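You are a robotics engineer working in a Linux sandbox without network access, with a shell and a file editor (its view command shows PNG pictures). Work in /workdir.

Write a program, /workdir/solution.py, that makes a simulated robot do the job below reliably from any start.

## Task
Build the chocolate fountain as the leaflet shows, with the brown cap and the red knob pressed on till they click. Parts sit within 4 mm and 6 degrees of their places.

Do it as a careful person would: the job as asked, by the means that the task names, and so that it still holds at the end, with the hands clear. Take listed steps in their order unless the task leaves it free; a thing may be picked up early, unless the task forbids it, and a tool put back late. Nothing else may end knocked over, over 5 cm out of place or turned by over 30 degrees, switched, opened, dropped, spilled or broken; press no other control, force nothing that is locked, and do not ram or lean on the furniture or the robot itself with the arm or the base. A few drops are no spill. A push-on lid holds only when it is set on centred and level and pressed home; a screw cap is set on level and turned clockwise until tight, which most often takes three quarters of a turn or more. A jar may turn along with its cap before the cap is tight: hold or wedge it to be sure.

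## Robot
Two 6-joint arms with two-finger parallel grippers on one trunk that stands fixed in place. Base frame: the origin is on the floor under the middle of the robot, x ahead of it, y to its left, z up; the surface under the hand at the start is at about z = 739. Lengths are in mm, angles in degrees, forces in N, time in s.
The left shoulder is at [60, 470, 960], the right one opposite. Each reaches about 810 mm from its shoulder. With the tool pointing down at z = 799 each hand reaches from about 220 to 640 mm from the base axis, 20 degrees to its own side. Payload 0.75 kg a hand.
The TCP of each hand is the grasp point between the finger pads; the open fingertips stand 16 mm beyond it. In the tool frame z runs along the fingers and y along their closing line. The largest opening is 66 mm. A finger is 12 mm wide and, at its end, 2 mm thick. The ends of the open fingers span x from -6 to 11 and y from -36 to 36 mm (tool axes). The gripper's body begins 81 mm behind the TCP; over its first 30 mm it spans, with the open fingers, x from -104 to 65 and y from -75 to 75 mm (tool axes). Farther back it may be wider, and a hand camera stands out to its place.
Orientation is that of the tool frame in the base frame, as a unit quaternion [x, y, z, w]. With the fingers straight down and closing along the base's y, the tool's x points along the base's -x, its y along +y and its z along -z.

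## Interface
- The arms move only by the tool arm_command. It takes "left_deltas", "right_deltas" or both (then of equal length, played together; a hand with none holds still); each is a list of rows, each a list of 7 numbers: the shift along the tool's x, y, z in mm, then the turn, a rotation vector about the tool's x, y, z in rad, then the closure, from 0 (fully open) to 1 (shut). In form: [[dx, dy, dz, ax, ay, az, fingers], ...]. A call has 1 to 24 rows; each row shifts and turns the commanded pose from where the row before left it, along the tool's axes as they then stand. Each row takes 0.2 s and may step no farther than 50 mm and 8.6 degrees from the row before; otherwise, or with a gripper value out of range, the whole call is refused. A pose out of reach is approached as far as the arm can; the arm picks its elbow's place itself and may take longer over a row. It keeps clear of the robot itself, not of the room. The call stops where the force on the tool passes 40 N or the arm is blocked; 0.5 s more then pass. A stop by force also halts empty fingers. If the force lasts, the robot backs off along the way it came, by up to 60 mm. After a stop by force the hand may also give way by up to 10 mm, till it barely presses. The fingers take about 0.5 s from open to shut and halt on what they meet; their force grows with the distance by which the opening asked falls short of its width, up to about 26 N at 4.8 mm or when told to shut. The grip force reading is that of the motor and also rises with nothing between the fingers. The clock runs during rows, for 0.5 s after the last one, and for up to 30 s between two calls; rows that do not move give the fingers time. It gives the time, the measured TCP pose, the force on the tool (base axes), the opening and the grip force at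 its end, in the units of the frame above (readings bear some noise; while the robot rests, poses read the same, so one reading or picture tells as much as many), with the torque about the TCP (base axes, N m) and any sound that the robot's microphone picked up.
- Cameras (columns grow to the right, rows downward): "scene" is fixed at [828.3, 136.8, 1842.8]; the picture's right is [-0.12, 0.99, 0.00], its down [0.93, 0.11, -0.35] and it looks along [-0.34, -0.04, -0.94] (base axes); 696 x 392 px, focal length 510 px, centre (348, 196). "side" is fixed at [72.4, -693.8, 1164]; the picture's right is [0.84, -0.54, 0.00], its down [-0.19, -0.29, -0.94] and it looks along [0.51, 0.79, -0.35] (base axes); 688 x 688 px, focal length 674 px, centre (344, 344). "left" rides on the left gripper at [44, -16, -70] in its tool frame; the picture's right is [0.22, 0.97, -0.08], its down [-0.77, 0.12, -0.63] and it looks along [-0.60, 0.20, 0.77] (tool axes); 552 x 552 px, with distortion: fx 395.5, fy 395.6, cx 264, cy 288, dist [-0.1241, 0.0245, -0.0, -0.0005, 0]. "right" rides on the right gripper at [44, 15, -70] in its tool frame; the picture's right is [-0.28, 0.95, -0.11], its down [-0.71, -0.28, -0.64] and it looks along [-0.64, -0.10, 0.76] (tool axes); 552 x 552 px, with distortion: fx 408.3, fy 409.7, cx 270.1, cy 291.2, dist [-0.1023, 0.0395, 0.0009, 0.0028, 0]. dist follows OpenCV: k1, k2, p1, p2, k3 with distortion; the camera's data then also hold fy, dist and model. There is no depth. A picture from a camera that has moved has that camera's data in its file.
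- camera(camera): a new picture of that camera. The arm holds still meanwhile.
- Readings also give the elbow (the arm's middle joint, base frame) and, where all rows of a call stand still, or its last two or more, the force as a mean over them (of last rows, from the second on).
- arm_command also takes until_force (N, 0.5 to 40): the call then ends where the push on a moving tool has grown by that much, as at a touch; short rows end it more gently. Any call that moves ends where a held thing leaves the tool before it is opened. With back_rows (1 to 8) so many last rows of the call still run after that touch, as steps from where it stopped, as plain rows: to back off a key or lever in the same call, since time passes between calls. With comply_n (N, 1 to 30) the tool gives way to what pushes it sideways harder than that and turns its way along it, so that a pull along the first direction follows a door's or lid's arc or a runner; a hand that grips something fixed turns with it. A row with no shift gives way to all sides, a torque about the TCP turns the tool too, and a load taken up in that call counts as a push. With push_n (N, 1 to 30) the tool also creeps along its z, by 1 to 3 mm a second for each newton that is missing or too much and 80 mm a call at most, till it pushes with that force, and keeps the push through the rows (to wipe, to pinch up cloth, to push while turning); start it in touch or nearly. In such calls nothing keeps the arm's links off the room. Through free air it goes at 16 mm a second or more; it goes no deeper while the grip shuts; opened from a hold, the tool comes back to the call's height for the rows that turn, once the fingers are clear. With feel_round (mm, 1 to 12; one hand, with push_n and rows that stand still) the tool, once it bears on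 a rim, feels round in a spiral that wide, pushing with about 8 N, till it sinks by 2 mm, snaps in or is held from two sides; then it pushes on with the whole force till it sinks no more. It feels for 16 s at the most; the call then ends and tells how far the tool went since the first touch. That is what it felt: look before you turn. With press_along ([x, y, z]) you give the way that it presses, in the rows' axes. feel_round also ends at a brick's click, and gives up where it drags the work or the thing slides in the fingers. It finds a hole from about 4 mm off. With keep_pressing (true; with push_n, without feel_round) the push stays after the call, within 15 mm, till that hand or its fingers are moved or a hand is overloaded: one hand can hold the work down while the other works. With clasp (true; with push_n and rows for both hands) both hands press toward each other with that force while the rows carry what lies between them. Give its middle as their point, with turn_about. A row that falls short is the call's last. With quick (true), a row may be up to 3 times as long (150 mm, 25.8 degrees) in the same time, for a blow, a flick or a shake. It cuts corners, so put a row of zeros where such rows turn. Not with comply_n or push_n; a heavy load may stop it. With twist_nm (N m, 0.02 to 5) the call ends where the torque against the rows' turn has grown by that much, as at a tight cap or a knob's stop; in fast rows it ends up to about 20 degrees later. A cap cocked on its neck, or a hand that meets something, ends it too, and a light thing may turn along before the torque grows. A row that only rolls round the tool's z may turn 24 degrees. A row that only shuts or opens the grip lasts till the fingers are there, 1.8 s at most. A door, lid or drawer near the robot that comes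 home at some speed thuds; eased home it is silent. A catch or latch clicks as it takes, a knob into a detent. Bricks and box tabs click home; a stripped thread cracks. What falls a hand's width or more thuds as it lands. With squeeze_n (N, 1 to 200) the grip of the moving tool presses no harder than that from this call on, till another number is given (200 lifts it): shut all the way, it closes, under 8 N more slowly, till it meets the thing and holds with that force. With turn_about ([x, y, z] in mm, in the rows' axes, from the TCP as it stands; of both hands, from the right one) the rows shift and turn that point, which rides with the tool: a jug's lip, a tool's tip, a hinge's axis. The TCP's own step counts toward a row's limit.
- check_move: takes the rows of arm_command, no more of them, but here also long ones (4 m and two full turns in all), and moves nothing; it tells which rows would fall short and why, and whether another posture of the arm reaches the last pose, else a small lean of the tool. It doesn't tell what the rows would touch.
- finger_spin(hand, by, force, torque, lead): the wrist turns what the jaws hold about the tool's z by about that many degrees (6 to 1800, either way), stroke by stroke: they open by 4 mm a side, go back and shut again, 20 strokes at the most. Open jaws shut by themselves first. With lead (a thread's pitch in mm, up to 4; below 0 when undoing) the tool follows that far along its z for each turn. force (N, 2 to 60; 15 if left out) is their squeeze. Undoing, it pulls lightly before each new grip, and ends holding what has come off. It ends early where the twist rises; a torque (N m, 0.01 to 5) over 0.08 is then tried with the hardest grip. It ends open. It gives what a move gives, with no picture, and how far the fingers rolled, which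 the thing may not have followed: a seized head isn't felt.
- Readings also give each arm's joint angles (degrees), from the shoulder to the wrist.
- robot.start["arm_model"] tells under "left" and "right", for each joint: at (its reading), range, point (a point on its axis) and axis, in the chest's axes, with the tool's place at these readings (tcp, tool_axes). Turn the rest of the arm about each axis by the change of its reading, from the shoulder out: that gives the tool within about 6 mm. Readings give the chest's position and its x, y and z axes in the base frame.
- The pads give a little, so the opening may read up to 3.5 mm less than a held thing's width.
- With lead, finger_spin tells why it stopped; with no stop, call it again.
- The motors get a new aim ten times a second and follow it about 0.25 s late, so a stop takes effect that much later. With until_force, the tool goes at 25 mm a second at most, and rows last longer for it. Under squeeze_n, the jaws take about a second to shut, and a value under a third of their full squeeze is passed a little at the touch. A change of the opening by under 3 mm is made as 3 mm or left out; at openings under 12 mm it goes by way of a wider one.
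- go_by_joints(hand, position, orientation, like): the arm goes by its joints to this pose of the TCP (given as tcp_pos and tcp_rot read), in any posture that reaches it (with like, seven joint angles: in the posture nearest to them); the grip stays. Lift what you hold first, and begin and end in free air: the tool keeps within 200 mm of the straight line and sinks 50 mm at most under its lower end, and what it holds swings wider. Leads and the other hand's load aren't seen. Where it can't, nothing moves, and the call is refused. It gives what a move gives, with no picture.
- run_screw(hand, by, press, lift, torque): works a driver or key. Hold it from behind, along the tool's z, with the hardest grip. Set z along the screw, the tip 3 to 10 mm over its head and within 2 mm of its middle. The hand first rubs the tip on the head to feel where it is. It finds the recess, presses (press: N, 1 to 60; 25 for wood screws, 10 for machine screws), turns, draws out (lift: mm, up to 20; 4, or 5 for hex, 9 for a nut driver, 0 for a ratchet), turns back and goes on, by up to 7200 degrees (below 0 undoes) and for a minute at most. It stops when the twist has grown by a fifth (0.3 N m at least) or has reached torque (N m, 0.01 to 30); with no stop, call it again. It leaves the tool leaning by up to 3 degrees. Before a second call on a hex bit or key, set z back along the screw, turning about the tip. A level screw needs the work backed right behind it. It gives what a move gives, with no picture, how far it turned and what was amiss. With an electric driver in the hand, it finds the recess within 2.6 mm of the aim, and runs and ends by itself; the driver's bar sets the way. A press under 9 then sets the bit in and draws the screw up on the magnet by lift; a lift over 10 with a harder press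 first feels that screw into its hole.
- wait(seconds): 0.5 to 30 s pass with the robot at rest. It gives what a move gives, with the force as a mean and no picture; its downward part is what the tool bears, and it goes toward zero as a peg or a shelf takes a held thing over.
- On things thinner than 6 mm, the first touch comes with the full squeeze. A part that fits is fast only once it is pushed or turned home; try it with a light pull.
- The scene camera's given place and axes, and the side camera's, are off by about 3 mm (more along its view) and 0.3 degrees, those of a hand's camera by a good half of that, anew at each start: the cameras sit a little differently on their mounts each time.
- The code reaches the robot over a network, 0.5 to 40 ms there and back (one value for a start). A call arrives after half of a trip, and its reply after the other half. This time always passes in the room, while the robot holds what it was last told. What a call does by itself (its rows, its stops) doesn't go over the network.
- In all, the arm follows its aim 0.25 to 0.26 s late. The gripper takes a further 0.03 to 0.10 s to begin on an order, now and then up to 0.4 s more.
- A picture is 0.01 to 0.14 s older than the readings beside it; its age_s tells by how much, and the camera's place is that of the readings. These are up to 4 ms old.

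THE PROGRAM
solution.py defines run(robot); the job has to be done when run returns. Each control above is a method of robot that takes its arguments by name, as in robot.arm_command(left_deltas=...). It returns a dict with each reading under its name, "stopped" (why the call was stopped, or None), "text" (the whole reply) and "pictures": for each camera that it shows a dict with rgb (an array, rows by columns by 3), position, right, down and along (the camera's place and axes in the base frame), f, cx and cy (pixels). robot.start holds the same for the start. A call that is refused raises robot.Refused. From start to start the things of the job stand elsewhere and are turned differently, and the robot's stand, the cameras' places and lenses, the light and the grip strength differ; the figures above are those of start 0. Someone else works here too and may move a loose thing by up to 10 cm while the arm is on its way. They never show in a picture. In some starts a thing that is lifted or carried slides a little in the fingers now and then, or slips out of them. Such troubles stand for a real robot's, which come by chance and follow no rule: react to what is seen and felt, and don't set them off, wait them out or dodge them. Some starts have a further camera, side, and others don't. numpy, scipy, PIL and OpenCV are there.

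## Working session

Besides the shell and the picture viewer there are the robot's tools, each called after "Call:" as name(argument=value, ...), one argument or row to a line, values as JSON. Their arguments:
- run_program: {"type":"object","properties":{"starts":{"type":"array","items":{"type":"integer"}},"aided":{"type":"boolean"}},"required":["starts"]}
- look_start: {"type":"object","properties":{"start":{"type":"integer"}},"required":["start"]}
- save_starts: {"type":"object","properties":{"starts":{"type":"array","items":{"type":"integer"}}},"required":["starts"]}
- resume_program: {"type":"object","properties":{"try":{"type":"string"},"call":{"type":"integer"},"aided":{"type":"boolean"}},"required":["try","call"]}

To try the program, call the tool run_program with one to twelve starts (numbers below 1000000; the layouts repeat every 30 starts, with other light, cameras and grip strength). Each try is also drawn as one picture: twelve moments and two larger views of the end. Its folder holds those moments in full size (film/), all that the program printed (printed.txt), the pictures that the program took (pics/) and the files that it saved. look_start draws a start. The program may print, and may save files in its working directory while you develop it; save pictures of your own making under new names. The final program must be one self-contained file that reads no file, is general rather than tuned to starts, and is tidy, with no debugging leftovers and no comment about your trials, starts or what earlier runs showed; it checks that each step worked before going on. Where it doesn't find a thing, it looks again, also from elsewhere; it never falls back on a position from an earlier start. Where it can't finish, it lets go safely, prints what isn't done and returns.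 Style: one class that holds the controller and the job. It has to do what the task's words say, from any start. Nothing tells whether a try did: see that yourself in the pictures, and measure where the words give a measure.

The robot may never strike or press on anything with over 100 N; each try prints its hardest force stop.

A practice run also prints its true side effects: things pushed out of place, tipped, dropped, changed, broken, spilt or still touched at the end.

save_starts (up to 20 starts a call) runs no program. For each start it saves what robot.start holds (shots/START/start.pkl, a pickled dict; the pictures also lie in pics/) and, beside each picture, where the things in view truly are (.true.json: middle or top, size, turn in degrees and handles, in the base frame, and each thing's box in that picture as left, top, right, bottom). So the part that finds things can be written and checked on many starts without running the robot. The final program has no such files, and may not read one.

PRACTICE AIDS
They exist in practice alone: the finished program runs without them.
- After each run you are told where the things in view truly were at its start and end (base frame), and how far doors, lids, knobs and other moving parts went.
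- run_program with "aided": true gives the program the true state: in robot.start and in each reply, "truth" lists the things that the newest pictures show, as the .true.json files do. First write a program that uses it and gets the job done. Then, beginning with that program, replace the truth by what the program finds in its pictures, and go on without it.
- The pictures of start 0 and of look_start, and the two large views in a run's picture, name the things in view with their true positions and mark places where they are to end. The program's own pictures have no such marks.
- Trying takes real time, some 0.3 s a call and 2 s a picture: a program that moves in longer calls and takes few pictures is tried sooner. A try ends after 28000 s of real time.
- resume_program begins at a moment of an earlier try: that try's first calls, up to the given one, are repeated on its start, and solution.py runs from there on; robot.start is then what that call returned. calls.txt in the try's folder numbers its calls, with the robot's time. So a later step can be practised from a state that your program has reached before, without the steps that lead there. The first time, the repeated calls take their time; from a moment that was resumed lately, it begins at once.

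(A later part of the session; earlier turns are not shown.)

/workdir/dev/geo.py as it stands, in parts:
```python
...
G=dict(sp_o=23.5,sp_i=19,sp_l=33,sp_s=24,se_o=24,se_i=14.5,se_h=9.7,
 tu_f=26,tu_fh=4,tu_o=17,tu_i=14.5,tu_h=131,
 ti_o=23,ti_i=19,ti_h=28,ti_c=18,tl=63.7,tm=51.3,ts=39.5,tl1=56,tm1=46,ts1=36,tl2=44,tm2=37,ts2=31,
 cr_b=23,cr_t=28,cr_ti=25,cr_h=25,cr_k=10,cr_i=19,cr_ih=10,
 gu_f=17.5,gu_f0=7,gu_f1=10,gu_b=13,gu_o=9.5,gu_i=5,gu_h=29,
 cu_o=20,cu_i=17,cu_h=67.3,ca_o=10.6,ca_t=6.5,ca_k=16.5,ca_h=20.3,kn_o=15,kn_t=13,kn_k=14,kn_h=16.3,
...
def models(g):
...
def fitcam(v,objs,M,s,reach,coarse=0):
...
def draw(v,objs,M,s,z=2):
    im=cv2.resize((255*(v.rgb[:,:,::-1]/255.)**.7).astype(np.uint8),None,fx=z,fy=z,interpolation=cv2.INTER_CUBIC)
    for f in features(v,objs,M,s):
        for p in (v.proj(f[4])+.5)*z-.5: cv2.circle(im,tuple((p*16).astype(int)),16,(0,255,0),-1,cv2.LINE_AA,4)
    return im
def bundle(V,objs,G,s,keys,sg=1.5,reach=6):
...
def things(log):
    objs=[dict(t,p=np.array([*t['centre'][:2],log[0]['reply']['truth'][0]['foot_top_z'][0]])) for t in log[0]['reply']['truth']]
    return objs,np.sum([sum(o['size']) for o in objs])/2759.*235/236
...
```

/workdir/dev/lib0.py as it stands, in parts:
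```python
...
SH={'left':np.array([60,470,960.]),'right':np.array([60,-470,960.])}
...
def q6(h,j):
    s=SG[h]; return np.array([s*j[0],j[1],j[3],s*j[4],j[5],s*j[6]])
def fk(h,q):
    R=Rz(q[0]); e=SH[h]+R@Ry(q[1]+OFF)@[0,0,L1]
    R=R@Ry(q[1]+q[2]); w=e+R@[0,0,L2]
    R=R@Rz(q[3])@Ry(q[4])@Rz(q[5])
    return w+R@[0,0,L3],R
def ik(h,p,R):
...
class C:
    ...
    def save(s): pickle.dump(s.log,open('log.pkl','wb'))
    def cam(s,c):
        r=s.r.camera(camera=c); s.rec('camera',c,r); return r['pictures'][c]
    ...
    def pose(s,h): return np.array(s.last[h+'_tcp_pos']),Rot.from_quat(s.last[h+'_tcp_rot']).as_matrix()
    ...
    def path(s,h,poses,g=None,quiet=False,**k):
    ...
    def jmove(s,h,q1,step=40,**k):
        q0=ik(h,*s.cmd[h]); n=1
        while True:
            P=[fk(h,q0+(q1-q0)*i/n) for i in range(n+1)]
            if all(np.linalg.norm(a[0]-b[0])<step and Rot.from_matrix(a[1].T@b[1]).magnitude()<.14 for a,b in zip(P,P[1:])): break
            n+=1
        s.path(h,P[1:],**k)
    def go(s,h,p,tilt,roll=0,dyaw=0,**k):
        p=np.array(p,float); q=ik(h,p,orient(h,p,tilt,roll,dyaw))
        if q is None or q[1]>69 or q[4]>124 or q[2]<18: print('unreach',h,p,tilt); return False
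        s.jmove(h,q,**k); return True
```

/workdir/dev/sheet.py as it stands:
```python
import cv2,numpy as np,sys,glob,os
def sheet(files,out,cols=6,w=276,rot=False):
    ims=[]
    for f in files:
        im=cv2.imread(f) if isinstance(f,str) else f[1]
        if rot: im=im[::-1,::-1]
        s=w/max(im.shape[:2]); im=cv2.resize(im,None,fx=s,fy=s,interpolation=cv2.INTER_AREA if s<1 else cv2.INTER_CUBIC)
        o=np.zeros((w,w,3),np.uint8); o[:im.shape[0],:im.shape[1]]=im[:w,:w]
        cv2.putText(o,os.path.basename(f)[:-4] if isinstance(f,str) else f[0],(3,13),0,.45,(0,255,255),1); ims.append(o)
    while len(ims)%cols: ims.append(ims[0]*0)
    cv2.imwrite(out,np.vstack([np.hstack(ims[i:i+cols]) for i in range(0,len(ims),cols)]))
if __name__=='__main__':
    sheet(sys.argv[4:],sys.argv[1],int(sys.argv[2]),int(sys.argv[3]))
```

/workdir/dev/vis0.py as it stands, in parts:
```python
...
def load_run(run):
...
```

View /workdir/tmp/a.png

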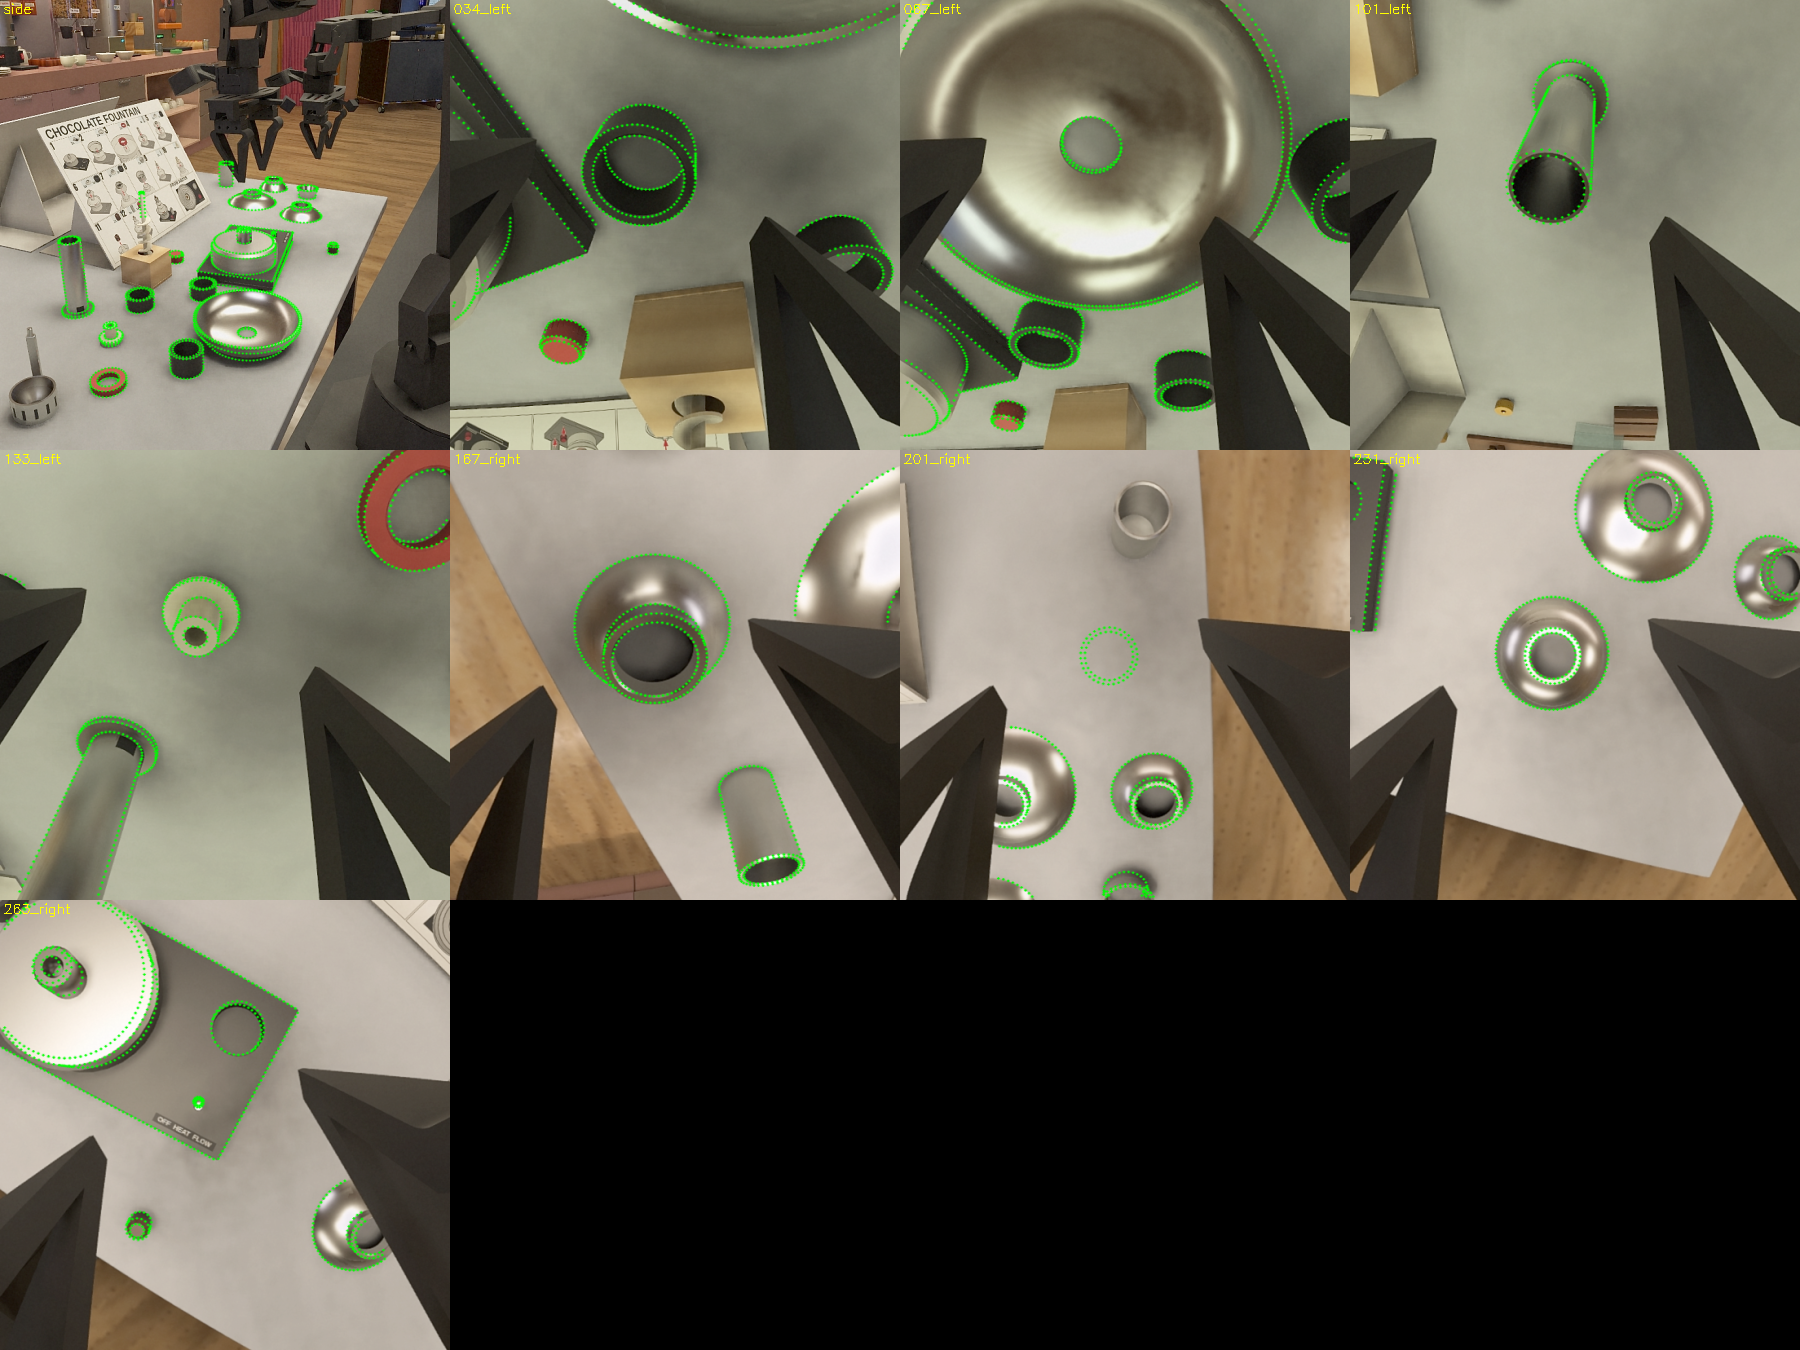

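```bash
cd /workdir && python3 -c "
import json,numpy as np
np.set_printoptions(suppress=True,precision=2,linewidth=200)
T=[json.load(open(f'shots/{i}/pics/000_scene.true.json'))['things'] for i in range(30)]
S=np.array([[t['size'] for t in th] for th in T]); s=S.sum((1,2)); s=s/s.mean()*S[:,0,0].mean()/236; print(s.round(3).tolist(), (S.sum((1,2))/s)[0])
N=(S/s[:,None,None]); 
for t,m,d in zip(T[0],N.mean(0),N.std(0)): print(t['name'],m,d)
print(np.mean([(th[11]['foot_top_z'][0]-th[0]['foot_top_z'][0])/k for th,k in zip(T,s)]))
"
cat > dev/geo2.py <<'EOF'
from geo import *
log,V=load_run('runs/005_start3'); objs,s=things(log); s=.9675
for v,(p,R,sc) in zip(V,pickle.load(open('tmp/poses.pkl','rb'))): v.p,v.R,v.score=p,R,sc
G.update(dr_o=66,dr_t=61,dr_h=63,dr_k=55,pl_h=20)
keys=[k for k in G if k not in('pl_x','tu_h','cu_h','bl','bl_h','hu_h')]
for sg,rc in ((8,24),(8,24),(6,20),(6,20),(4,12),(4,12),(3,9),(3,9),(2,6),(2,6),(1.5,5),(1.5,5),(1,4),(1,4),(1,4)):
    bundle(V,objs,G,s,keys,sg,rc)
print({k:round(float(x),2) for k,x in G.items()}); M=models(G)
for v in V: fitcam(v,objs,M,s,(8,4))
print([(v.f[:3],round(float(v.score),2)) for v in V if v.score<.7])
pickle.dump((G,objs,[(v.p,v.R,v.score) for v in V]),open('tmp/geo2.pkl','wb'))
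sheet([(v.f,draw(v,objs,M,s,2)[:800,50:850]) for v in V if v.f[:3] in('006','010','259','265','187','138','072','171','244')],'tmp/a.png',3,600)
EOF
export OMP_NUM_THREADS=1; time python3 dev/geo2.py
```

```text
[0.997, 0.972, 0.994, 0.966, 1.031, 0.997, 1.033, 1.003, 0.984, 1.016, 0.997, 1.025, 1.008, 1.008, 0.99, 1.011, 1.015, 0.988, 1.023, 0.965, 1.029, 1.01, 1.038, 1.015, 0.992, 1.038, 0.982, 1.011, 0.98, 1.031] 2947.2635277582576
fountain base [236.   144.59  88.63] [0.35 0.24 0.29]
fountain basin [161.37 165.71  32.8 ] [0.28 0.3  0.28]
shaft seal [45.74 48.26  9.75] [0.31 0.28 0.29]
tower tube [ 49.49  52.07 130.99] [0.25 0.3  0.35]
long spacer [44.88 47.3  32.8 ] [0.32 0.27 0.28]
large tier [120.9  127.21  27.96] [0.33 0.29 0.27]
short spacer [44.88 47.3  24.05] [0.32 0.27 0.27]
medium tier [ 97.15 102.16  27.96] [0.31 0.31 0.27]
short spacer [44.88 47.3  24.05] [0.32 0.27 0.27]
small tier [75.13 78.98 27.96] [0.28 0.29 0.27]
tower crown [53.17 55.89 25.04] [0.27 0.31 0.27]
white auger [ 26.04  26.04 168.57] [0.27 0.27 0.32]
auger guide [33.33 35.03 28.92] [0.28 0.29 0.26]
skewer cup [40.47 40.47 67.37] [0.25 0.25 0.27]
auger cap [20.76 20.76 20.27] [0.3  0.3  0.29]
switch knob [30.22 30.22 16.45] [0.28 0.28 0.28]
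5.905805233691323
bundle 88 0.922 2.14
bundle 88 0.939 1.41
bundle 88 0.931 6.31
bundle 88 0.924 2.17
bundle 88 0.906 1.01
bundle 88 0.909 2.57
bundle 88 0.893 1.45
bundle 88 0.894 1.16
bundle 88 0.865 0.89
bundle 88 0.854 0.96
bundle 88 0.826 0.75
bundle 88 0.829 0.93
bundle 88 0.776 0.38
bundle 88 0.777 0.52
bundle 88 0.779 0.7
{'sp_o': 23.52, 'sp_i': 18.99, 'sp_l': 32.24, 'sp_s': 23.61, 'se_o': 24.06, 'se_i': 15.11, 'se_h': 8.95, 'tu_f': 25.92, 'tu_fh': 4.82, 'tu_o': 17.88, 'tu_i': 15.01, 'tu_h': 131.0, 'ti_o': 23.55, 'ti_i': 19.62, 'ti_h': 27.98, 'ti_c': 18.43, 'tl': 63.3, 'tm': 50.8, 'ts': 39.33, 'tl1': 56.94, 'tm1': 45.56, 'ts1': 35.1, 'tl2': 51.07, 'tm2': 40.3, 'ts2': 31.07, 'cr_b': 23.79, 'cr_t': 27.91, 'cr_ti': 24.89, 'cr_h': 24.9, 'cr_k': 20.08, 'cr_i': 19.17, 'cr_ih': 9.92, 'gu_f': 17.51, 'gu_f0': 5.65, 'gu_f1': 8.38, 'gu_b': 12.77, 'gu_o': 9.09, 'gu_i': 4.5, 'gu_h': 28.57, 'cu_o': 20.01, 'cu_i': 16.98, 'cu_h': 67.3, 'ca_o': 10.48, 'ca_t': 6.75, 'ca_k': 15.84, 'ca_h': 19.87, 'kn_o': 15.55, 'kn_t': 15.36, 'kn_k': 4.94, 'kn_h': 13.96, 'ba_i': 15.13, 'ba_t': 3.63, 'ba_o': 82.6, 'ba_oi': 79.62, 'ba_h': 32.41, 'ba_k': 28.24, 'ba_b': 66.08, 'pl_x': 118.0, 'pl_y': 72.15, 'pl_h': 22.35, 'hub_x': -45.86, 'dr_o': 65.27, 'dr_k': 57.2, 'dr_t': 61.5, 'dr_h': 61.29, 'hu_o': 14.35, 'hu_k': 85.79, 'hu_t': 12.04, 'hu_i': 7.07, 'hu_h': 88.5, 'pin_x': 81.35, 'pin_y': -38.52, 'pin_r': 3.54, 'pin_t': 2.98, 'pin_h': 32.23, 'ho_x': 81.33, 'ho_y': 32.75, 'ho_r': 21.54, 'ho_z': 9.39, 'au_r': 3.87, 'au_h': 174.53, 'bl': 33.0, 'bl_h': 50.0}
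[('078', 0.69), ('099', 0.69), ('201', 0.66), ('203', 0.45), ('206', 0.68), ('208', 0.66), ('213', 0.7), ('216', 0.68), ('218', 0.69)]
real	0m38.214s
user	0m36.859s
sys	0m0.209s
```

View /workdir/tmp/a.png

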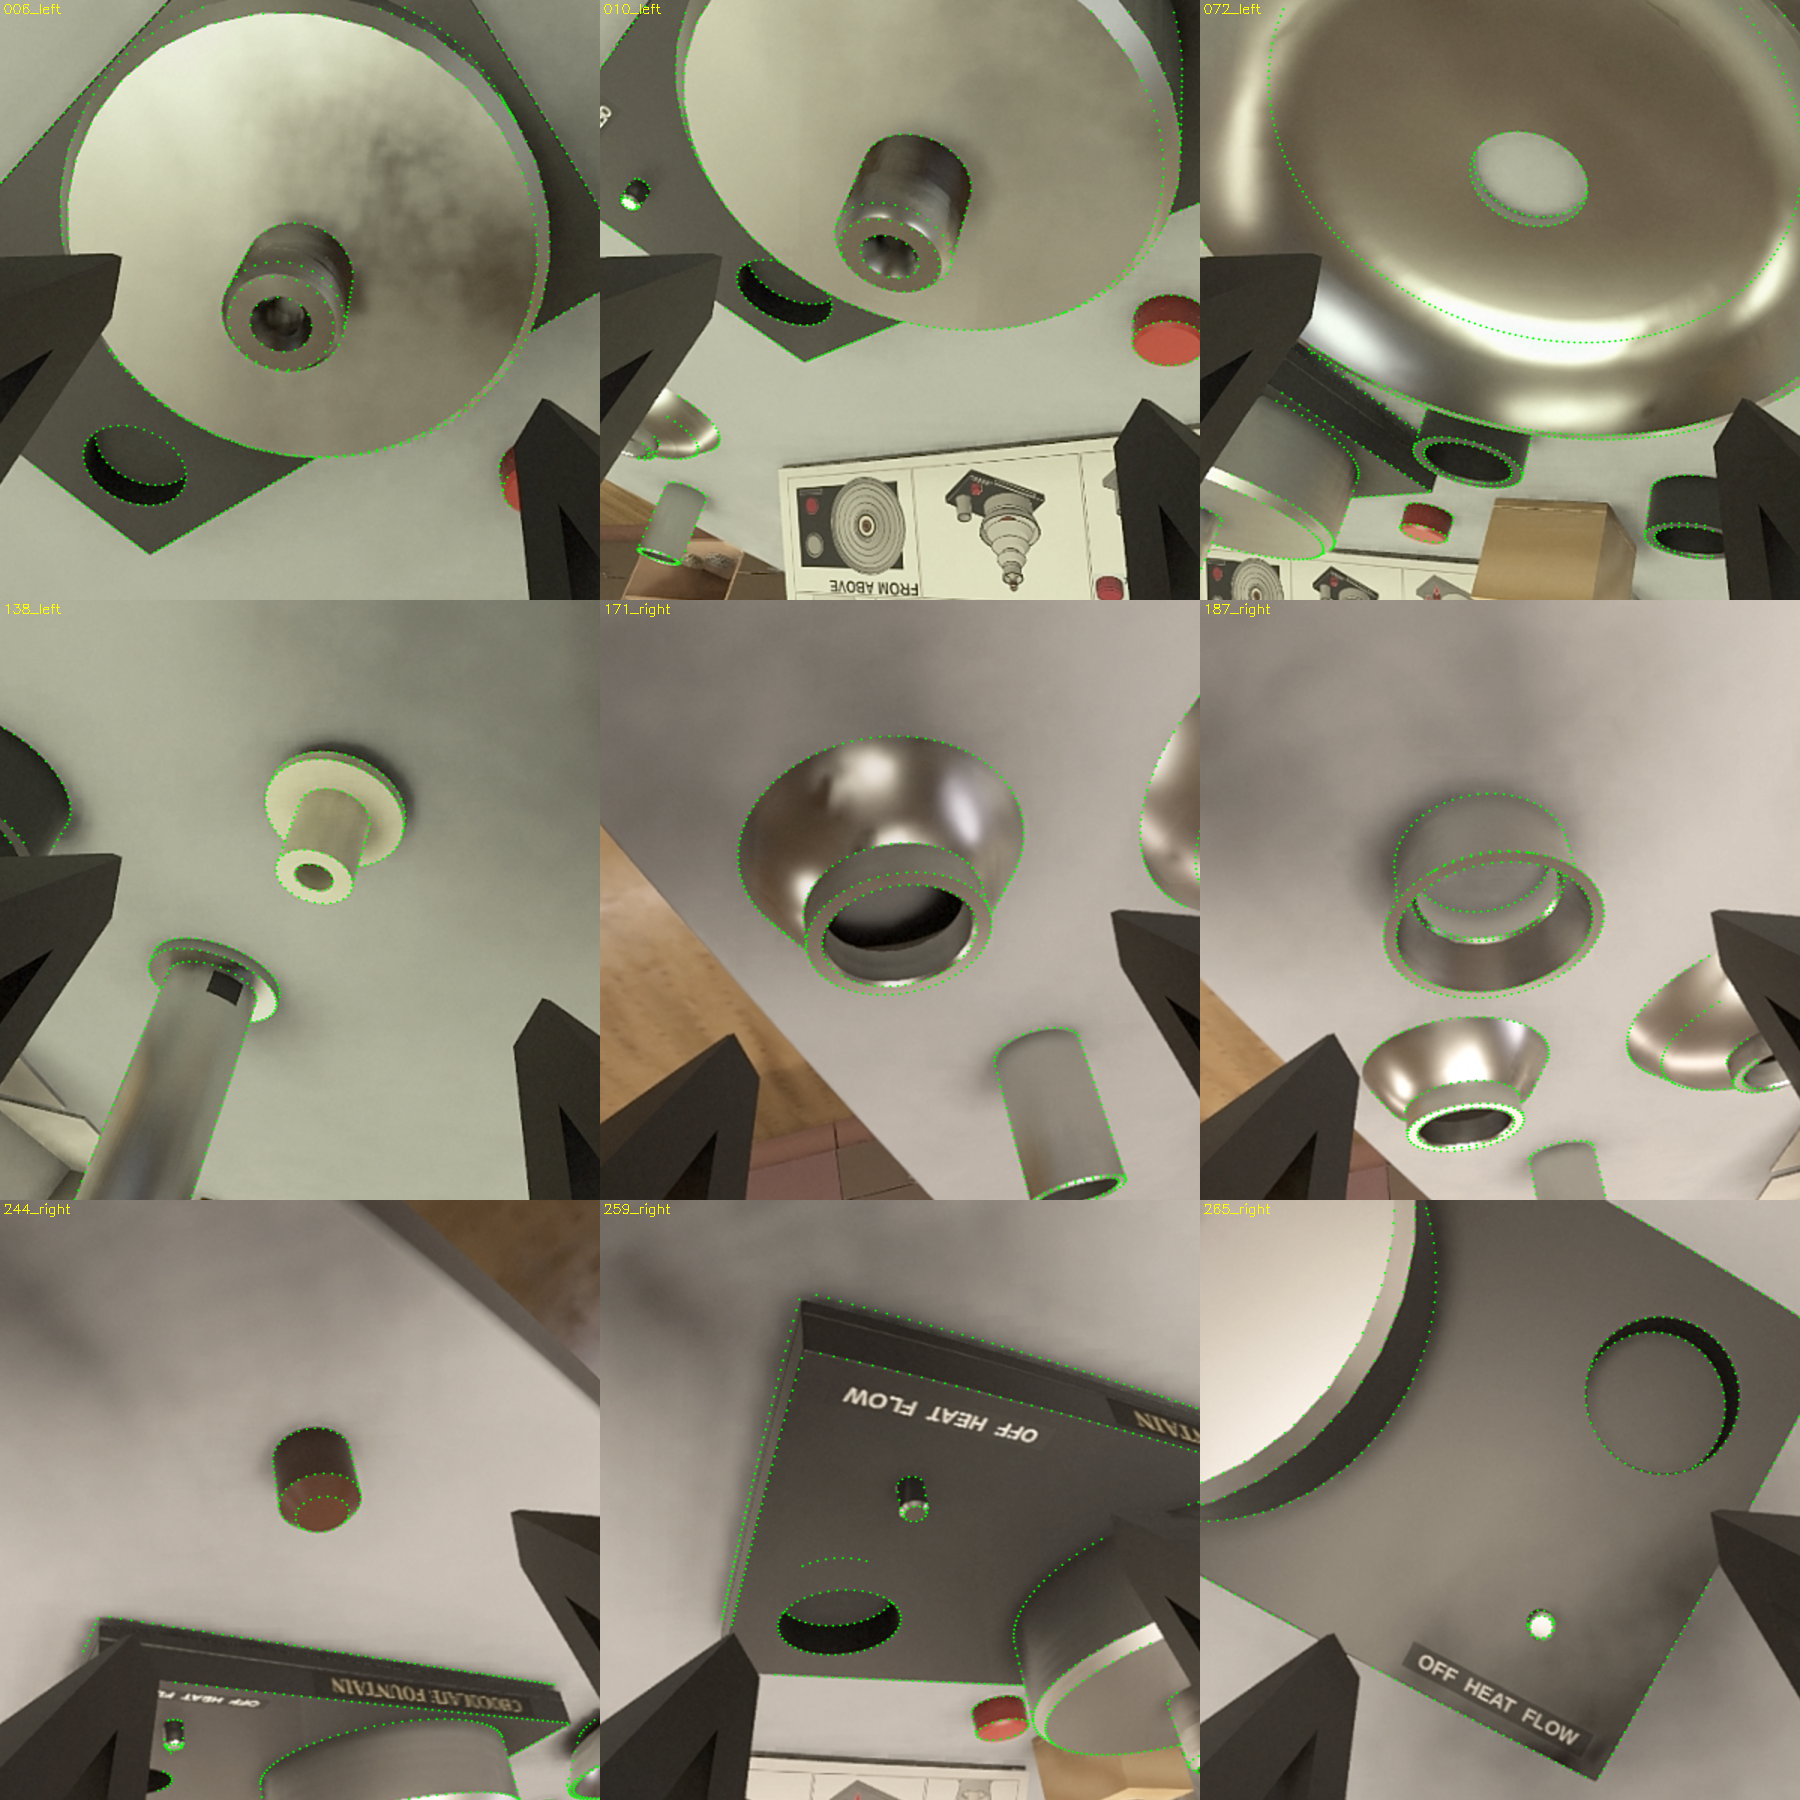

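```bash
cd /workdir && cat > dev/kin1.py <<'EOF'
from geo import *
from scipy.optimize import least_squares
import os
if not os.path.exists('tmp/k1.pkl'):
    log,V=load_run('runs/005_start3'); s=.9675
    G,objs,P=pickle.load(open('tmp/geo2.pkl','rb')); M=models(G); D=[]
    for v,(p,R,sc) in zip(V,P):
        v.p,v.R,v.score=p,R,sc; fitcam(v,objs,M,s,(4,))
        if v.name in SH: D.append(dict(h=v.name,f=v.f,p=v.p,R=v.R,H=v.H,q=ik(v.name,v.tp,v.tR),qr=v.q,qc=v.qc,tp=v.tp,tR=v.tR,p0=v.p0,R0=v.R0,score=v.score))
    pickle.dump(D,open('tmp/k1.pkl','wb'))
D=pickle.load(open('tmp/k1.pkl','rb'))
def axes(h,q):
    R=Rz(q[0]); e=SH[h]+R@Ry(q[1]+OFF)@[0,0,L1]; n=R[:,1]; R=R@Ry(q[1]+q[2]); w=e+R@[0,0,L2]; R5=R@Rz(q[3]); R6=R5@Ry(q[4])
    return [SH[h],SH[h],e,w,w,w],[np.array([0,0,1.]),n,n,R[:,2],R5[:,1],R6[:,2]]
def basis(d):
    P,A=axes(d['h'],d['qr']); c=d['p']; tw=lambda p,a: np.r_[np.cross(a,c-p),a]*np.pi/180; tr=lambda a: np.r_[a,0,0,0]
    J=[tw(p,a) for p,a in zip(P,A)]; B={}
    B['joint']=J
    B['toolrot']=[tw(d['tp'],a) for a in d['tR'].T[:2]]; B['tooltr']=[tr(a) for a in d['tR'].T]
    B['worldrot']=[tw(d['tp'],a) for a in np.eye(3)]
    B['basetr']=[tr(a) for a in np.eye(3)]; B['baserot']=[tw(P[0],a) for a in np.eye(3)[:2]]
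    ms=[((P[0]+P[2])/2,.8,1),((P[2]+P[3])/2,.7,2),(P[3]+d['tR'][:,2]*90,.9,5)]
    tq=[sum(m*np.cross(x-P[j],[0,0,-9.8e-3])@A[j] for x,m,k in ms if k>=j) for j in range(6)]
    B['sag']=[J[j]*tq[j] for j in(1,2,4)]
    B['lag']=[J[j]*((d['qc']-d['qr'])[j]) for j in range(6)]
    B['lash']=[J[j]*np.sign((d['qc']-d['qr'])[j]) for j in range(6)]
    B['len']=[tr((P[2]-P[0])/L1),tr(A[3])]
    B['gain']=[J[j]*np.radians(d['qr'][j]-[0,30,70,0,60,0][j]) for j in range(6)]
    B['sin']=[J[j]*f(np.radians(2*d['qr'][j])) for j in (0,1,2,4) for f in(np.sin,np.cos)]
    return B
if __name__=='__main__':
  for h in SH:
    E=[d for d in D if d['h']==h and d['score']>.6]
    print(np.std([d['tR'].T@(d['p0']-d['tp']) for d in E],0))
    for d in E:
        d['y']=np.r_[d['p']-d['p0'],Rot.from_matrix(d['R']@d['R0'].T).as_rotvec()]; d['B']=basis(d)
        d['W']=np.linalg.cholesky(np.linalg.inv(np.linalg.inv(d['H'])*4+np.diag([.2**2]*3+[.001**2]*3))).T
    for d in E[::3]: dR=d['R']@d['R0'].T; print(d['f'],d['qr'].round(),(d['p']+dR@(d['tp']-d['p0'])-d['tp']).round(1),np.degrees(d['y'][3:]).round(1))
    for ks in (['joint'],['joint','toolrot','tooltr'],['joint','toolrot','tooltr','sag'],*[['joint','toolrot','tooltr','sag',k] for k in('worldrot','basetr','baserot','lag','lash','len','gain','sin')],list(E[0]['B'])):
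        A=[np.array([b for k in ks for b in d['B'][k]]).T for d in E]
        f=lambda x: np.r_[np.concatenate([d['W']@(d['y']-a@x) for d,a in zip(E,A)]),x*.2]
        r=least_squares(f,np.zeros(A[0].shape[1]),loss='soft_l1',f_scale=2); e=np.array([d['y']-a@r.x for d,a in zip(E,A)]); e[:,3:]*=57.3
        print(h,ks[-1],round(r.cost),np.median(abs(e),0),r.x if len(ks)<7 else '')
EOF
export OMP_NUM_THREADS=1; time python3 dev/kin1.py
```

```text
[0.16 0.18 0.15]Traceback (most recent call last):
  File "/workdir/dev/kin1.py", line 37, in <module>
    d['W']=np.linalg.cholesky(np.linalg.inv(np.linalg.inv(d['H'])*4+np.diag([.2**2]*3+[.001**2]*3))).T
           ~~~~~~~~~~~~~~~~~~^^^^^^^^^^^^^^^^^^^^^^^^^^^^^^^^^^^^^^^^^^^^^^^^^^^^^^^^^^^^^^^^^^^^^^^
    r = gufunc(a, signature=signature)
    raise LinAlgError("Matrix is not positive definite")
numpy.linalg.LinAlgError: Matrix is not positive definite

real	0m4.205s
user	0m3.762s
sys	0m0.242s
```

```bash
cd /workdir && sed -i "s/np.linalg.inv(d\['H'\])\*4/np.linalg.inv(d['H']+np.diag([.01]*3+[10]*3))*4/" dev/kin1.py && export OMP_NUM_THREADS=1; time python3 dev/kin1.py
```

```text
[0.16 0.18 0.15]
004_left [-47.  35.  60.   0.  80.  -0.] [ 4.1  4.5 -3.9] [-0.3  2.7  0.2]
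014_left [ -47.   25.   80.    0.   50. -170.] [ 2.6  7.1 -6.8] [0.  2.4 0.5]
026_left [ -36.   46.   44.   -0.   66. -170.] [ 2.1  6.  -6.6] [-0.4  2.5 -0. ]
034_left [-36.  32.  92.   0.  50.  -1.] [ 3.8  3.7 -4. ] [-0.4  2.4  1.1]
045_left [ -36.   26.  106.    1.   22. -171.] [ 2.4  7.  -7.1] [0.1 2.2 1.3]
055_left [-29.  23.  84.  -0.  44.  -0.] [ 1.8  5.8 -6.9] [-1.2  1.1  0.5]
065_left [-38.  -2. 115.  -0.  62.  -1.] [ 3.   2.  -4.6] [-0.7  2.5  1. ]
076_left [ -38.  -10.  128.    0.   38. -170.] [ 0.1  4.4 -7.8] [-0.   2.1  0.9]
084_left [-24.  36.  85.  -0.  53.  -0.] [ 3.4  3.2 -3.2] [-1.1  2.5  1. ]
095_left [ -24.   30.  100.   -1.   25. -170.] [ 1.5  5.9 -6.7] [-0.6  2.2  1.3]
105_left [-15.  21.  94.  -0.  35.  -0.] [ 6.5  4.5 -5.6] [-1.2  2.2  0.1]
115_left [-19.  -6. 120.  -0.  62.  -1.] [ 2.5  1.  -4.8] [-1.5  2.3  0.8]
125_left [ -19.  -14.  132.   -0.   38. -170.] [-0.3  2.9 -8.5] [-1.   2.2  0.8]
133_left [-14.  27. 101.  -0.  46.  -1.] [ 2.8  2.5 -4.3] [-1.4  2.2  1.1]
144_left [ -14.   22.  113.   -1.   20. -170.] [ 0.3  4.8 -7.5] [-0.8  2.2  1.4]
154_left [ -5.  11. 142.  -2.  -3.  -0.] [ 5.5  6.3 -5.6] [-0.4  2.4  2.1]
left joint 1410 [1.99 0.96 1.63 0.14 0.18 0.12] [ 1.11  1.28 -1.33 -2.19  1.72  1.27]
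left tooltr 800 [1.58 0.91 0.73 0.11 0.31 0.11] [ 1.1   0.47 -0.97 -2.16  2.03  1.23 -0.   -0.04 -2.45  0.72  4.78]
left sag 639 [0.92 0.89 0.79 0.16 0.29 0.11] [ 1.1   2.13 -1.55 -2.13  1.73  1.23  0.01 -0.08 -2.23  0.69  0.73 -0.15  0.11 -0.59]
left worldrot 564 [0.62 0.97 0.69 0.15 0.17 0.06] [ 1.08  1.67 -1.28 -1.93  1.52  0.54  0.06 -0.09 -2.21  0.59  1.9  -0.12  0.09 -0.29  0.01  0.28 -0.58]
left basetr 259 [0.45 0.52 0.39 0.14 0.13 0.09] [ 0.71 -0.05  0.18 -2.07  1.66  0.79  0.03 -0.04 -2.38  0.53  4.51 -0.02  0.01  0.05  6.44  0.66  0.44]
left baserot 551 [0.92 0.96 0.68 0.11 0.31 0.09] [ 1.1   2.91 -1.68 -2.03  1.7   1.2   0.01 -0.09 -2.18  0.73  0.64 -0.15  0.15 -0.6  -0.5  -0.62]
left lag 547 [1.02 0.9  0.53 0.14 0.32 0.1 ] [ 1.15  1.93 -1.32 -2.08  1.7   1.26  0.02 -0.07 -2.24  0.81  1.5  -0.13  0.06 -0.49 -0.34 -0.11 -0.1  -0.22 -0.24 -0.15]
left lash 574 [0.94 0.81 0.51 0.14 0.32 0.11] [ 1.16  2.03 -1.39 -2.1   1.72  1.24  0.02 -0.08 -2.19  0.71  1.08 -0.14  0.08 -0.46 -0.08 -0.04 -0.04 -0.07 -0.02 -0.04]
left len 594 [0.82 0.96 0.68 0.15 0.2  0.11] [ 1.11  1.38 -1.19 -2.16  1.68  1.25  0.01 -0.02 -2.23  0.69  3.08 -0.11  0.15 -0.15  1.72  0.85]
left gain 495 [0.85 0.66 0.51 0.16 0.27 0.1 ] [ 0.89 -0.18 -1.02 -2.11  2.05  1.14  0.01 -0.06 -2.3   0.73  3.18  0.12 -0.05 -0.55 -0.42 -1.32 -0.04  5.53 -0.29 -0.04]
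left sin 492 [0.69 0.66 0.47 0.16 0.24 0.12] [ 0.97  0.08 -0.74 -2.16  2.09  1.22 -0.   -0.05 -2.29  0.68  3.18  0.18 -0.17 -0.24 -0.25 -0.1  -0.95  0.28  0.04 -0.08  0.01  0.13]
left sin 129 [0.2  0.26 0.21 0.06 0.05 0.04] 
[0.15 0.16 0.15]
165_right [ 4. 28. 72.  1. 76. -0.] [-3.7  1.3  3.5] [-2.5  1.   0.9]
175_right [  5.  20.  89.   2.  47. 168.] [1.1 1.1 2.8] [-2.4  0.9  1.3]
182_right [  9.  22. 111.   2.  41.  -0.] [-3.8  0.5  3.9] [-2.   0.9  2.1]
192_right [ 10.  17. 123.   1.  15. 169.] [1.  2.6 3.3] [-1.9  1.   2.2]
206_right [18. 37. 58.  1. 81.  0.] [-3.9 -0.5  2.7] [-2.7  0.2  0.7]
216_right [ 19.  26.  79.   0.  51. 170.] [1.3 0.8 2.3] [-2.8  0.4  1.1]
224_right [ 29.  24. 107.   1.  44.   0.] [-3.5 -2.5  3. ] [-2.4  0.1  2. ]
233_right [ 29.  18. 119.  -0.  18. 171.] [0.1 0.9 2.2] [-2.3  0.1  2.2]
244_right [ 57.  17. 127.  -7.   6.   7.] [-4.8 -5.1 -2.2] [-2.2 -0.5  2.3]
253_right [48. 33. 63.  0. 79.  1.] [-1.6 -4.5  1.8] [-2.8 -0.9  0.6]
263_right [ 48.  24.  82.  -0.  50. 170.] [ 1.7 -0.2  1.1] [-3.  -1.   1.1]
270_right [44. 55. 49.  0. 71.  1.] [-2.4 -4.2  1.5] [-2.9 -0.9  0.9]
280_right [ 44.  44.  71.  -0.  40. 171.] [ 0.8 -0.3  1.2] [-2.9 -0.7  1.3]
right joint 1084 [1.43 1.67 1.11 0.26 0.07 0.04] [ 0.73 -0.26 -0.15 -2.52  1.56  0.38]
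right tooltr 615 [0.43 2.2  0.8  0.22 0.08 0.05] [ 0.57  0.68 -0.85 -2.48  1.35  0.21  0.02  0.03  2.9   1.52 -4.47]
right sag 602 [0.5  2.03 0.8  0.2  0.1  0.05] [ 0.56  1.23 -1.1  -2.47  1.29  0.19  0.02  0.02  3.03  1.54 -5.64 -0.05  0.05 -0.1 ]
right worldrot 530 [0.65 1.63 0.99 0.04 0.08 0.07] [ 0.52  1.59 -1.33 -2.13  1.6   0.64 -0.1  -0.03  3.04  1.34 -6.37 -0.07  0.04 -0.23 -0.43 -0.5   0.6 ]
right basetr 270 [0.88 0.89 0.74 0.25 0.22 0.05] [ 0.87 -0.07  0.28 -2.41  1.08  0.46  0.02 -0.08  3.22  1.63 -5.13  0.02  0.01 -0.32  6.07 -0.09  0.23]
right baserot 265 [0.71 1.03 0.49 0.16 0.24 0.07] [ 0.67  2.44 -1.02 -2.28  1.16  0.24 -0.11 -0.03  3.1   1.3  -5.54 -0.08  0.07 -0.14  0.18 -1.2 ]
right lag 423 [0.46 1.19 0.53 0.18 0.11 0.08] [ 0.69  1.83 -1.63 -2.6   1.16  0.24 -0.01 -0.    3.12  1.18 -6.89 -0.12  0.19 -0.26  0.36  0.03  0.12 -0.18  0.03 -0.15]
right lash 471 [0.62 1.05 0.75 0.21 0.1  0.09] [ 0.67  1.4  -1.22 -2.54  1.19  0.29  0.05 -0.    3.18  1.24 -5.67 -0.07  0.08  0.16  0.13 -0.05  0.02 -0.15 -0.06  0.03]
right len 564 [0.29 1.6  0.78 0.16 0.13 0.05] [ 0.57  1.01 -0.95 -2.48  1.19  0.19  0.01 -0.01  3.2   1.52 -4.53 -0.05  0.11  0.03  1.94  0.31]
right gain 439 [0.53 1.1  0.71 0.2  0.15 0.09] [ 0.79 -0.03 -1.33 -2.43  1.48  0.14  0.01 -0.03  3.19  1.44 -5.72  0.13  0.06 -0.49 -0.39 -0.79  0.19  2.74 -0.12  0.01]
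right sin 441 [0.67 1.05 0.68 0.18 0.15 0.12] [ 0.7  -1.2  -0.36 -2.41  1.54  0.15 -0.03 -0.01  3.15  1.39 -4.55  0.35 -0.24  0.15 -0.23  0.12 -0.97  0.5  -0.08 -0.09  0.02  0.01]
right sin 47 [0.25 0.2  0.22 0.05 0.07 0.04] 
real	0m1.934s
user	0m1.727s
sys	0m0.066s
```

```bash
cd /workdir && python3 - <<'EOF'
s=open('dev/kin1.py').read()
a=s.index("    for d in E[::3]"); b=s.index("        A=[np.array")
s=s[:a]+"    K=['joint','tooltr','basetr','baserot']\n    for ks in (K,*[K+[k] for k in('toolrot','sag','worldrot','lag','lash','len','gain','sin')],list(E[0]['B'])):\n"+s[b:]
open('dev/kin1.py','w').write(s)
EOF
export OMP_NUM_THREADS=1; time python3 dev/kin1.py
```

```text
[0.16 0.18 0.15]
left baserot 186 [0.28 0.36 0.36 0.08 0.06 0.06] [ 0.67 -0.24  0.26 -1.92  1.67  0.69 -2.46  0.48  4.49  6.97  0.99  0.38 -0.19  0.14]
left toolrot 177 [0.28 0.32 0.39 0.06 0.06 0.06] [ 0.66 -0.2   0.25 -1.91  1.67  0.69 -2.42  0.53  4.57  6.95  1.05  0.48 -0.21  0.13  0.03 -0.06]
left sag 181 [0.29 0.3  0.34 0.08 0.06 0.06] [ 0.67 -0.13  0.2  -1.92  1.56  0.7  -2.41  0.48  5.27  6.74  1.05  1.31 -0.22  0.1  -0.01  0.03  0.28]
left worldrot 180 [0.21 0.31 0.36 0.07 0.06 0.07] [ 0.64 -0.3   0.26 -1.85  1.73  0.88 -2.47  0.48  4.48  7.17  0.95  0.47 -0.13  0.19 -0.18  0.02  0.24]
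left lag 165 [0.29 0.35 0.28 0.08 0.07 0.05] [ 0.65 -0.35  0.26 -1.88  1.62  0.7  -2.41  0.48  4.46  6.93  1.14  0.38 -0.13  0.27 -0.02 -0.04 -0.06 -0.11 -0.1  -0.11]
left lash 173 [0.27 0.37 0.27 0.08 0.07 0.05] [ 0.66 -0.25  0.28 -1.91  1.64  0.7  -2.41  0.49  4.39  7.    0.99  0.39 -0.18  0.17  0.   -0.01 -0.02 -0.01 -0.   -0.04]
left len 185 [0.3  0.33 0.35 0.08 0.06 0.06] [ 0.67 -0.28  0.27 -1.92  1.65  0.69 -2.46  0.48  4.44  7.2   0.83  0.5  -0.17  0.18 -0.24 -0.14]
left gain 171 [0.27 0.32 0.3  0.06 0.06 0.06] [ 0.69 -0.23  0.34 -1.91  1.6   0.65 -2.41  0.5   4.51  6.95  0.89  0.66 -0.2   0.13  0.04 -0.14 -0.09  2.26 -0.08 -0.03]
left sin 174 [0.19 0.28 0.29 0.07 0.07 0.06] [ 0.71 -0.13  0.33 -1.92  1.59  0.7  -2.44  0.48  4.82  6.85  0.97  1.11 -0.23  0.08  0.04 -0.01 -0.07  0.06  0.08  0.03  0.01  0.07]
left sin 129 [0.2  0.26 0.21 0.06 0.05 0.04] 
[0.15 0.16 0.15]
right baserot 78 [0.25 0.25 0.27 0.07 0.09 0.05] [ 0.86  0.29  0.22 -2.29  1.06  0.42  3.14  1.57 -4.25  4.83  0.4   0.13 -0.18 -0.43]
right toolrot 70 [0.29 0.22 0.27 0.04 0.08 0.04] [ 0.86  0.33  0.2  -2.31  1.08  0.43  3.17  1.44 -4.19  4.78  0.42  0.25 -0.19 -0.44 -0.08 -0.03]
right sag 77 [0.26 0.29 0.26 0.07 0.08 0.05] [ 0.85  0.41  0.14 -2.29  1.02  0.42  3.17  1.57 -4.31  4.76  0.36  0.37 -0.17 -0.44 -0.01  0.02  0.  ]
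right worldrot 71 [0.26 0.22 0.28 0.05 0.09 0.06] [ 0.88  0.36  0.23 -2.29  1.01  0.12  3.14  1.5  -4.25  4.81  0.18  0.14 -0.14 -0.48  0.01  0.07 -0.32]
right lag 72 [0.23 0.31 0.24 0.07 0.09 0.04] [ 0.88  0.26  0.2  -2.31  1.04  0.44  3.18  1.55 -4.44  4.76  0.21  0.04 -0.24 -0.37  0.03 -0.03 -0.03 -0.04 -0.03 -0.03]
right lash 73 [0.23 0.32 0.24 0.07 0.09 0.04] [ 0.87  0.3   0.21 -2.31  1.05  0.44  3.18  1.53 -4.39  4.75  0.29  0.11 -0.2  -0.4   0.01 -0.01 -0.02 -0.03 -0.01 -0.02]
right len 77 [0.24 0.24 0.29 0.07 0.09 0.05] [ 0.85  0.28  0.21 -2.29  1.06  0.42  3.14  1.57 -4.3   4.9   0.45  0.08 -0.19 -0.41 -0.06 -0.08]
right gain 75 [0.27 0.24 0.29 0.07 0.09 0.04] [ 0.88  0.35  0.14 -2.3   1.04  0.43  3.15  1.56 -4.42  4.51  0.25  0.43 -0.21 -0.39 -0.05 -0.08 -0.01  0.59  0.01 -0.01]
right sin 75 [0.26 0.27 0.27 0.07 0.08 0.05] [ 0.85  0.52  0.09 -2.29  1.03  0.42  3.15  1.57 -4.54  4.41  0.16  0.44 -0.17 -0.44 -0.01  0.03 -0.08 -0.01 -0.01 -0.    0.01 -0.03]
right sin 47 [0.25 0.2  0.22 0.05 0.07 0.04] 
real	0m1.736s
user	0m1.515s
sys	0m0.090s
```

```bash
cd /workdir && cat > solution.py <<'EOF'
import sys; sys.path.insert(0,'/workdir/dev')
from lib0 import *
def run(robot):
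    c=C(robot); h='left'
    for k in SH:
        m=robot.start['arm_model'][k]; c.cmd[k]=fk(k,q6(k,m['at']))
    def show(tag):
        qc=ik(h,*c.cmd[h]); print(tag,'cmd',qc-q0,'q',ik(h,*c.pose(h))-q0,c.last[h+'_force'],c.last[h+'_wrist_torque'])
    try:
        c.go('right',[300,-300,1020],0,quiet=True)
        c.go(h,[470,40,960],35,quiet=True); q0=ik(h,*c.cmd[h]); show('arr')
        for i in range(2): c.jmove(h,q0,quiet=True); show('zero')
        c.last=robot.wait(seconds=3); show('wait')
        d=np.array([1,1,1,1,1,1.])
        for a in [.25,.5,.75,1,1.25,1.5,1.75,2,2.1,2.2,2.3,2.4,3,3,2.5,2,1.5,1.25,1,.75,.5,.4,.3,.2,0,-1,-1,-3,-3,0]:
            c.jmove(h,q0+a*d,quiet=True); show('s')
        for g in (0,.3,.7,1):
            c.jmove(h,q0,g=g,quiet=True);c.jmove(h,q0,g=g); c.cam(h)
        c.go(h,[400,80,960],0,0,g=0)
        c.go('right',[330,-130,1000],55,0,g=0); c.cam('right')
        for roll in (-45,-90,-135,-180):
            c.go(h,[400,80,960],0,roll*.99); c.cam('right')
        c.go(h,[400,80,960],0,-90,g=1); c.cam('right')
        c.go(h,[400,80,960],0,90,g=.3); c.cam('right')
    finally: c.save()
EOF
```

```text
(no output)
```

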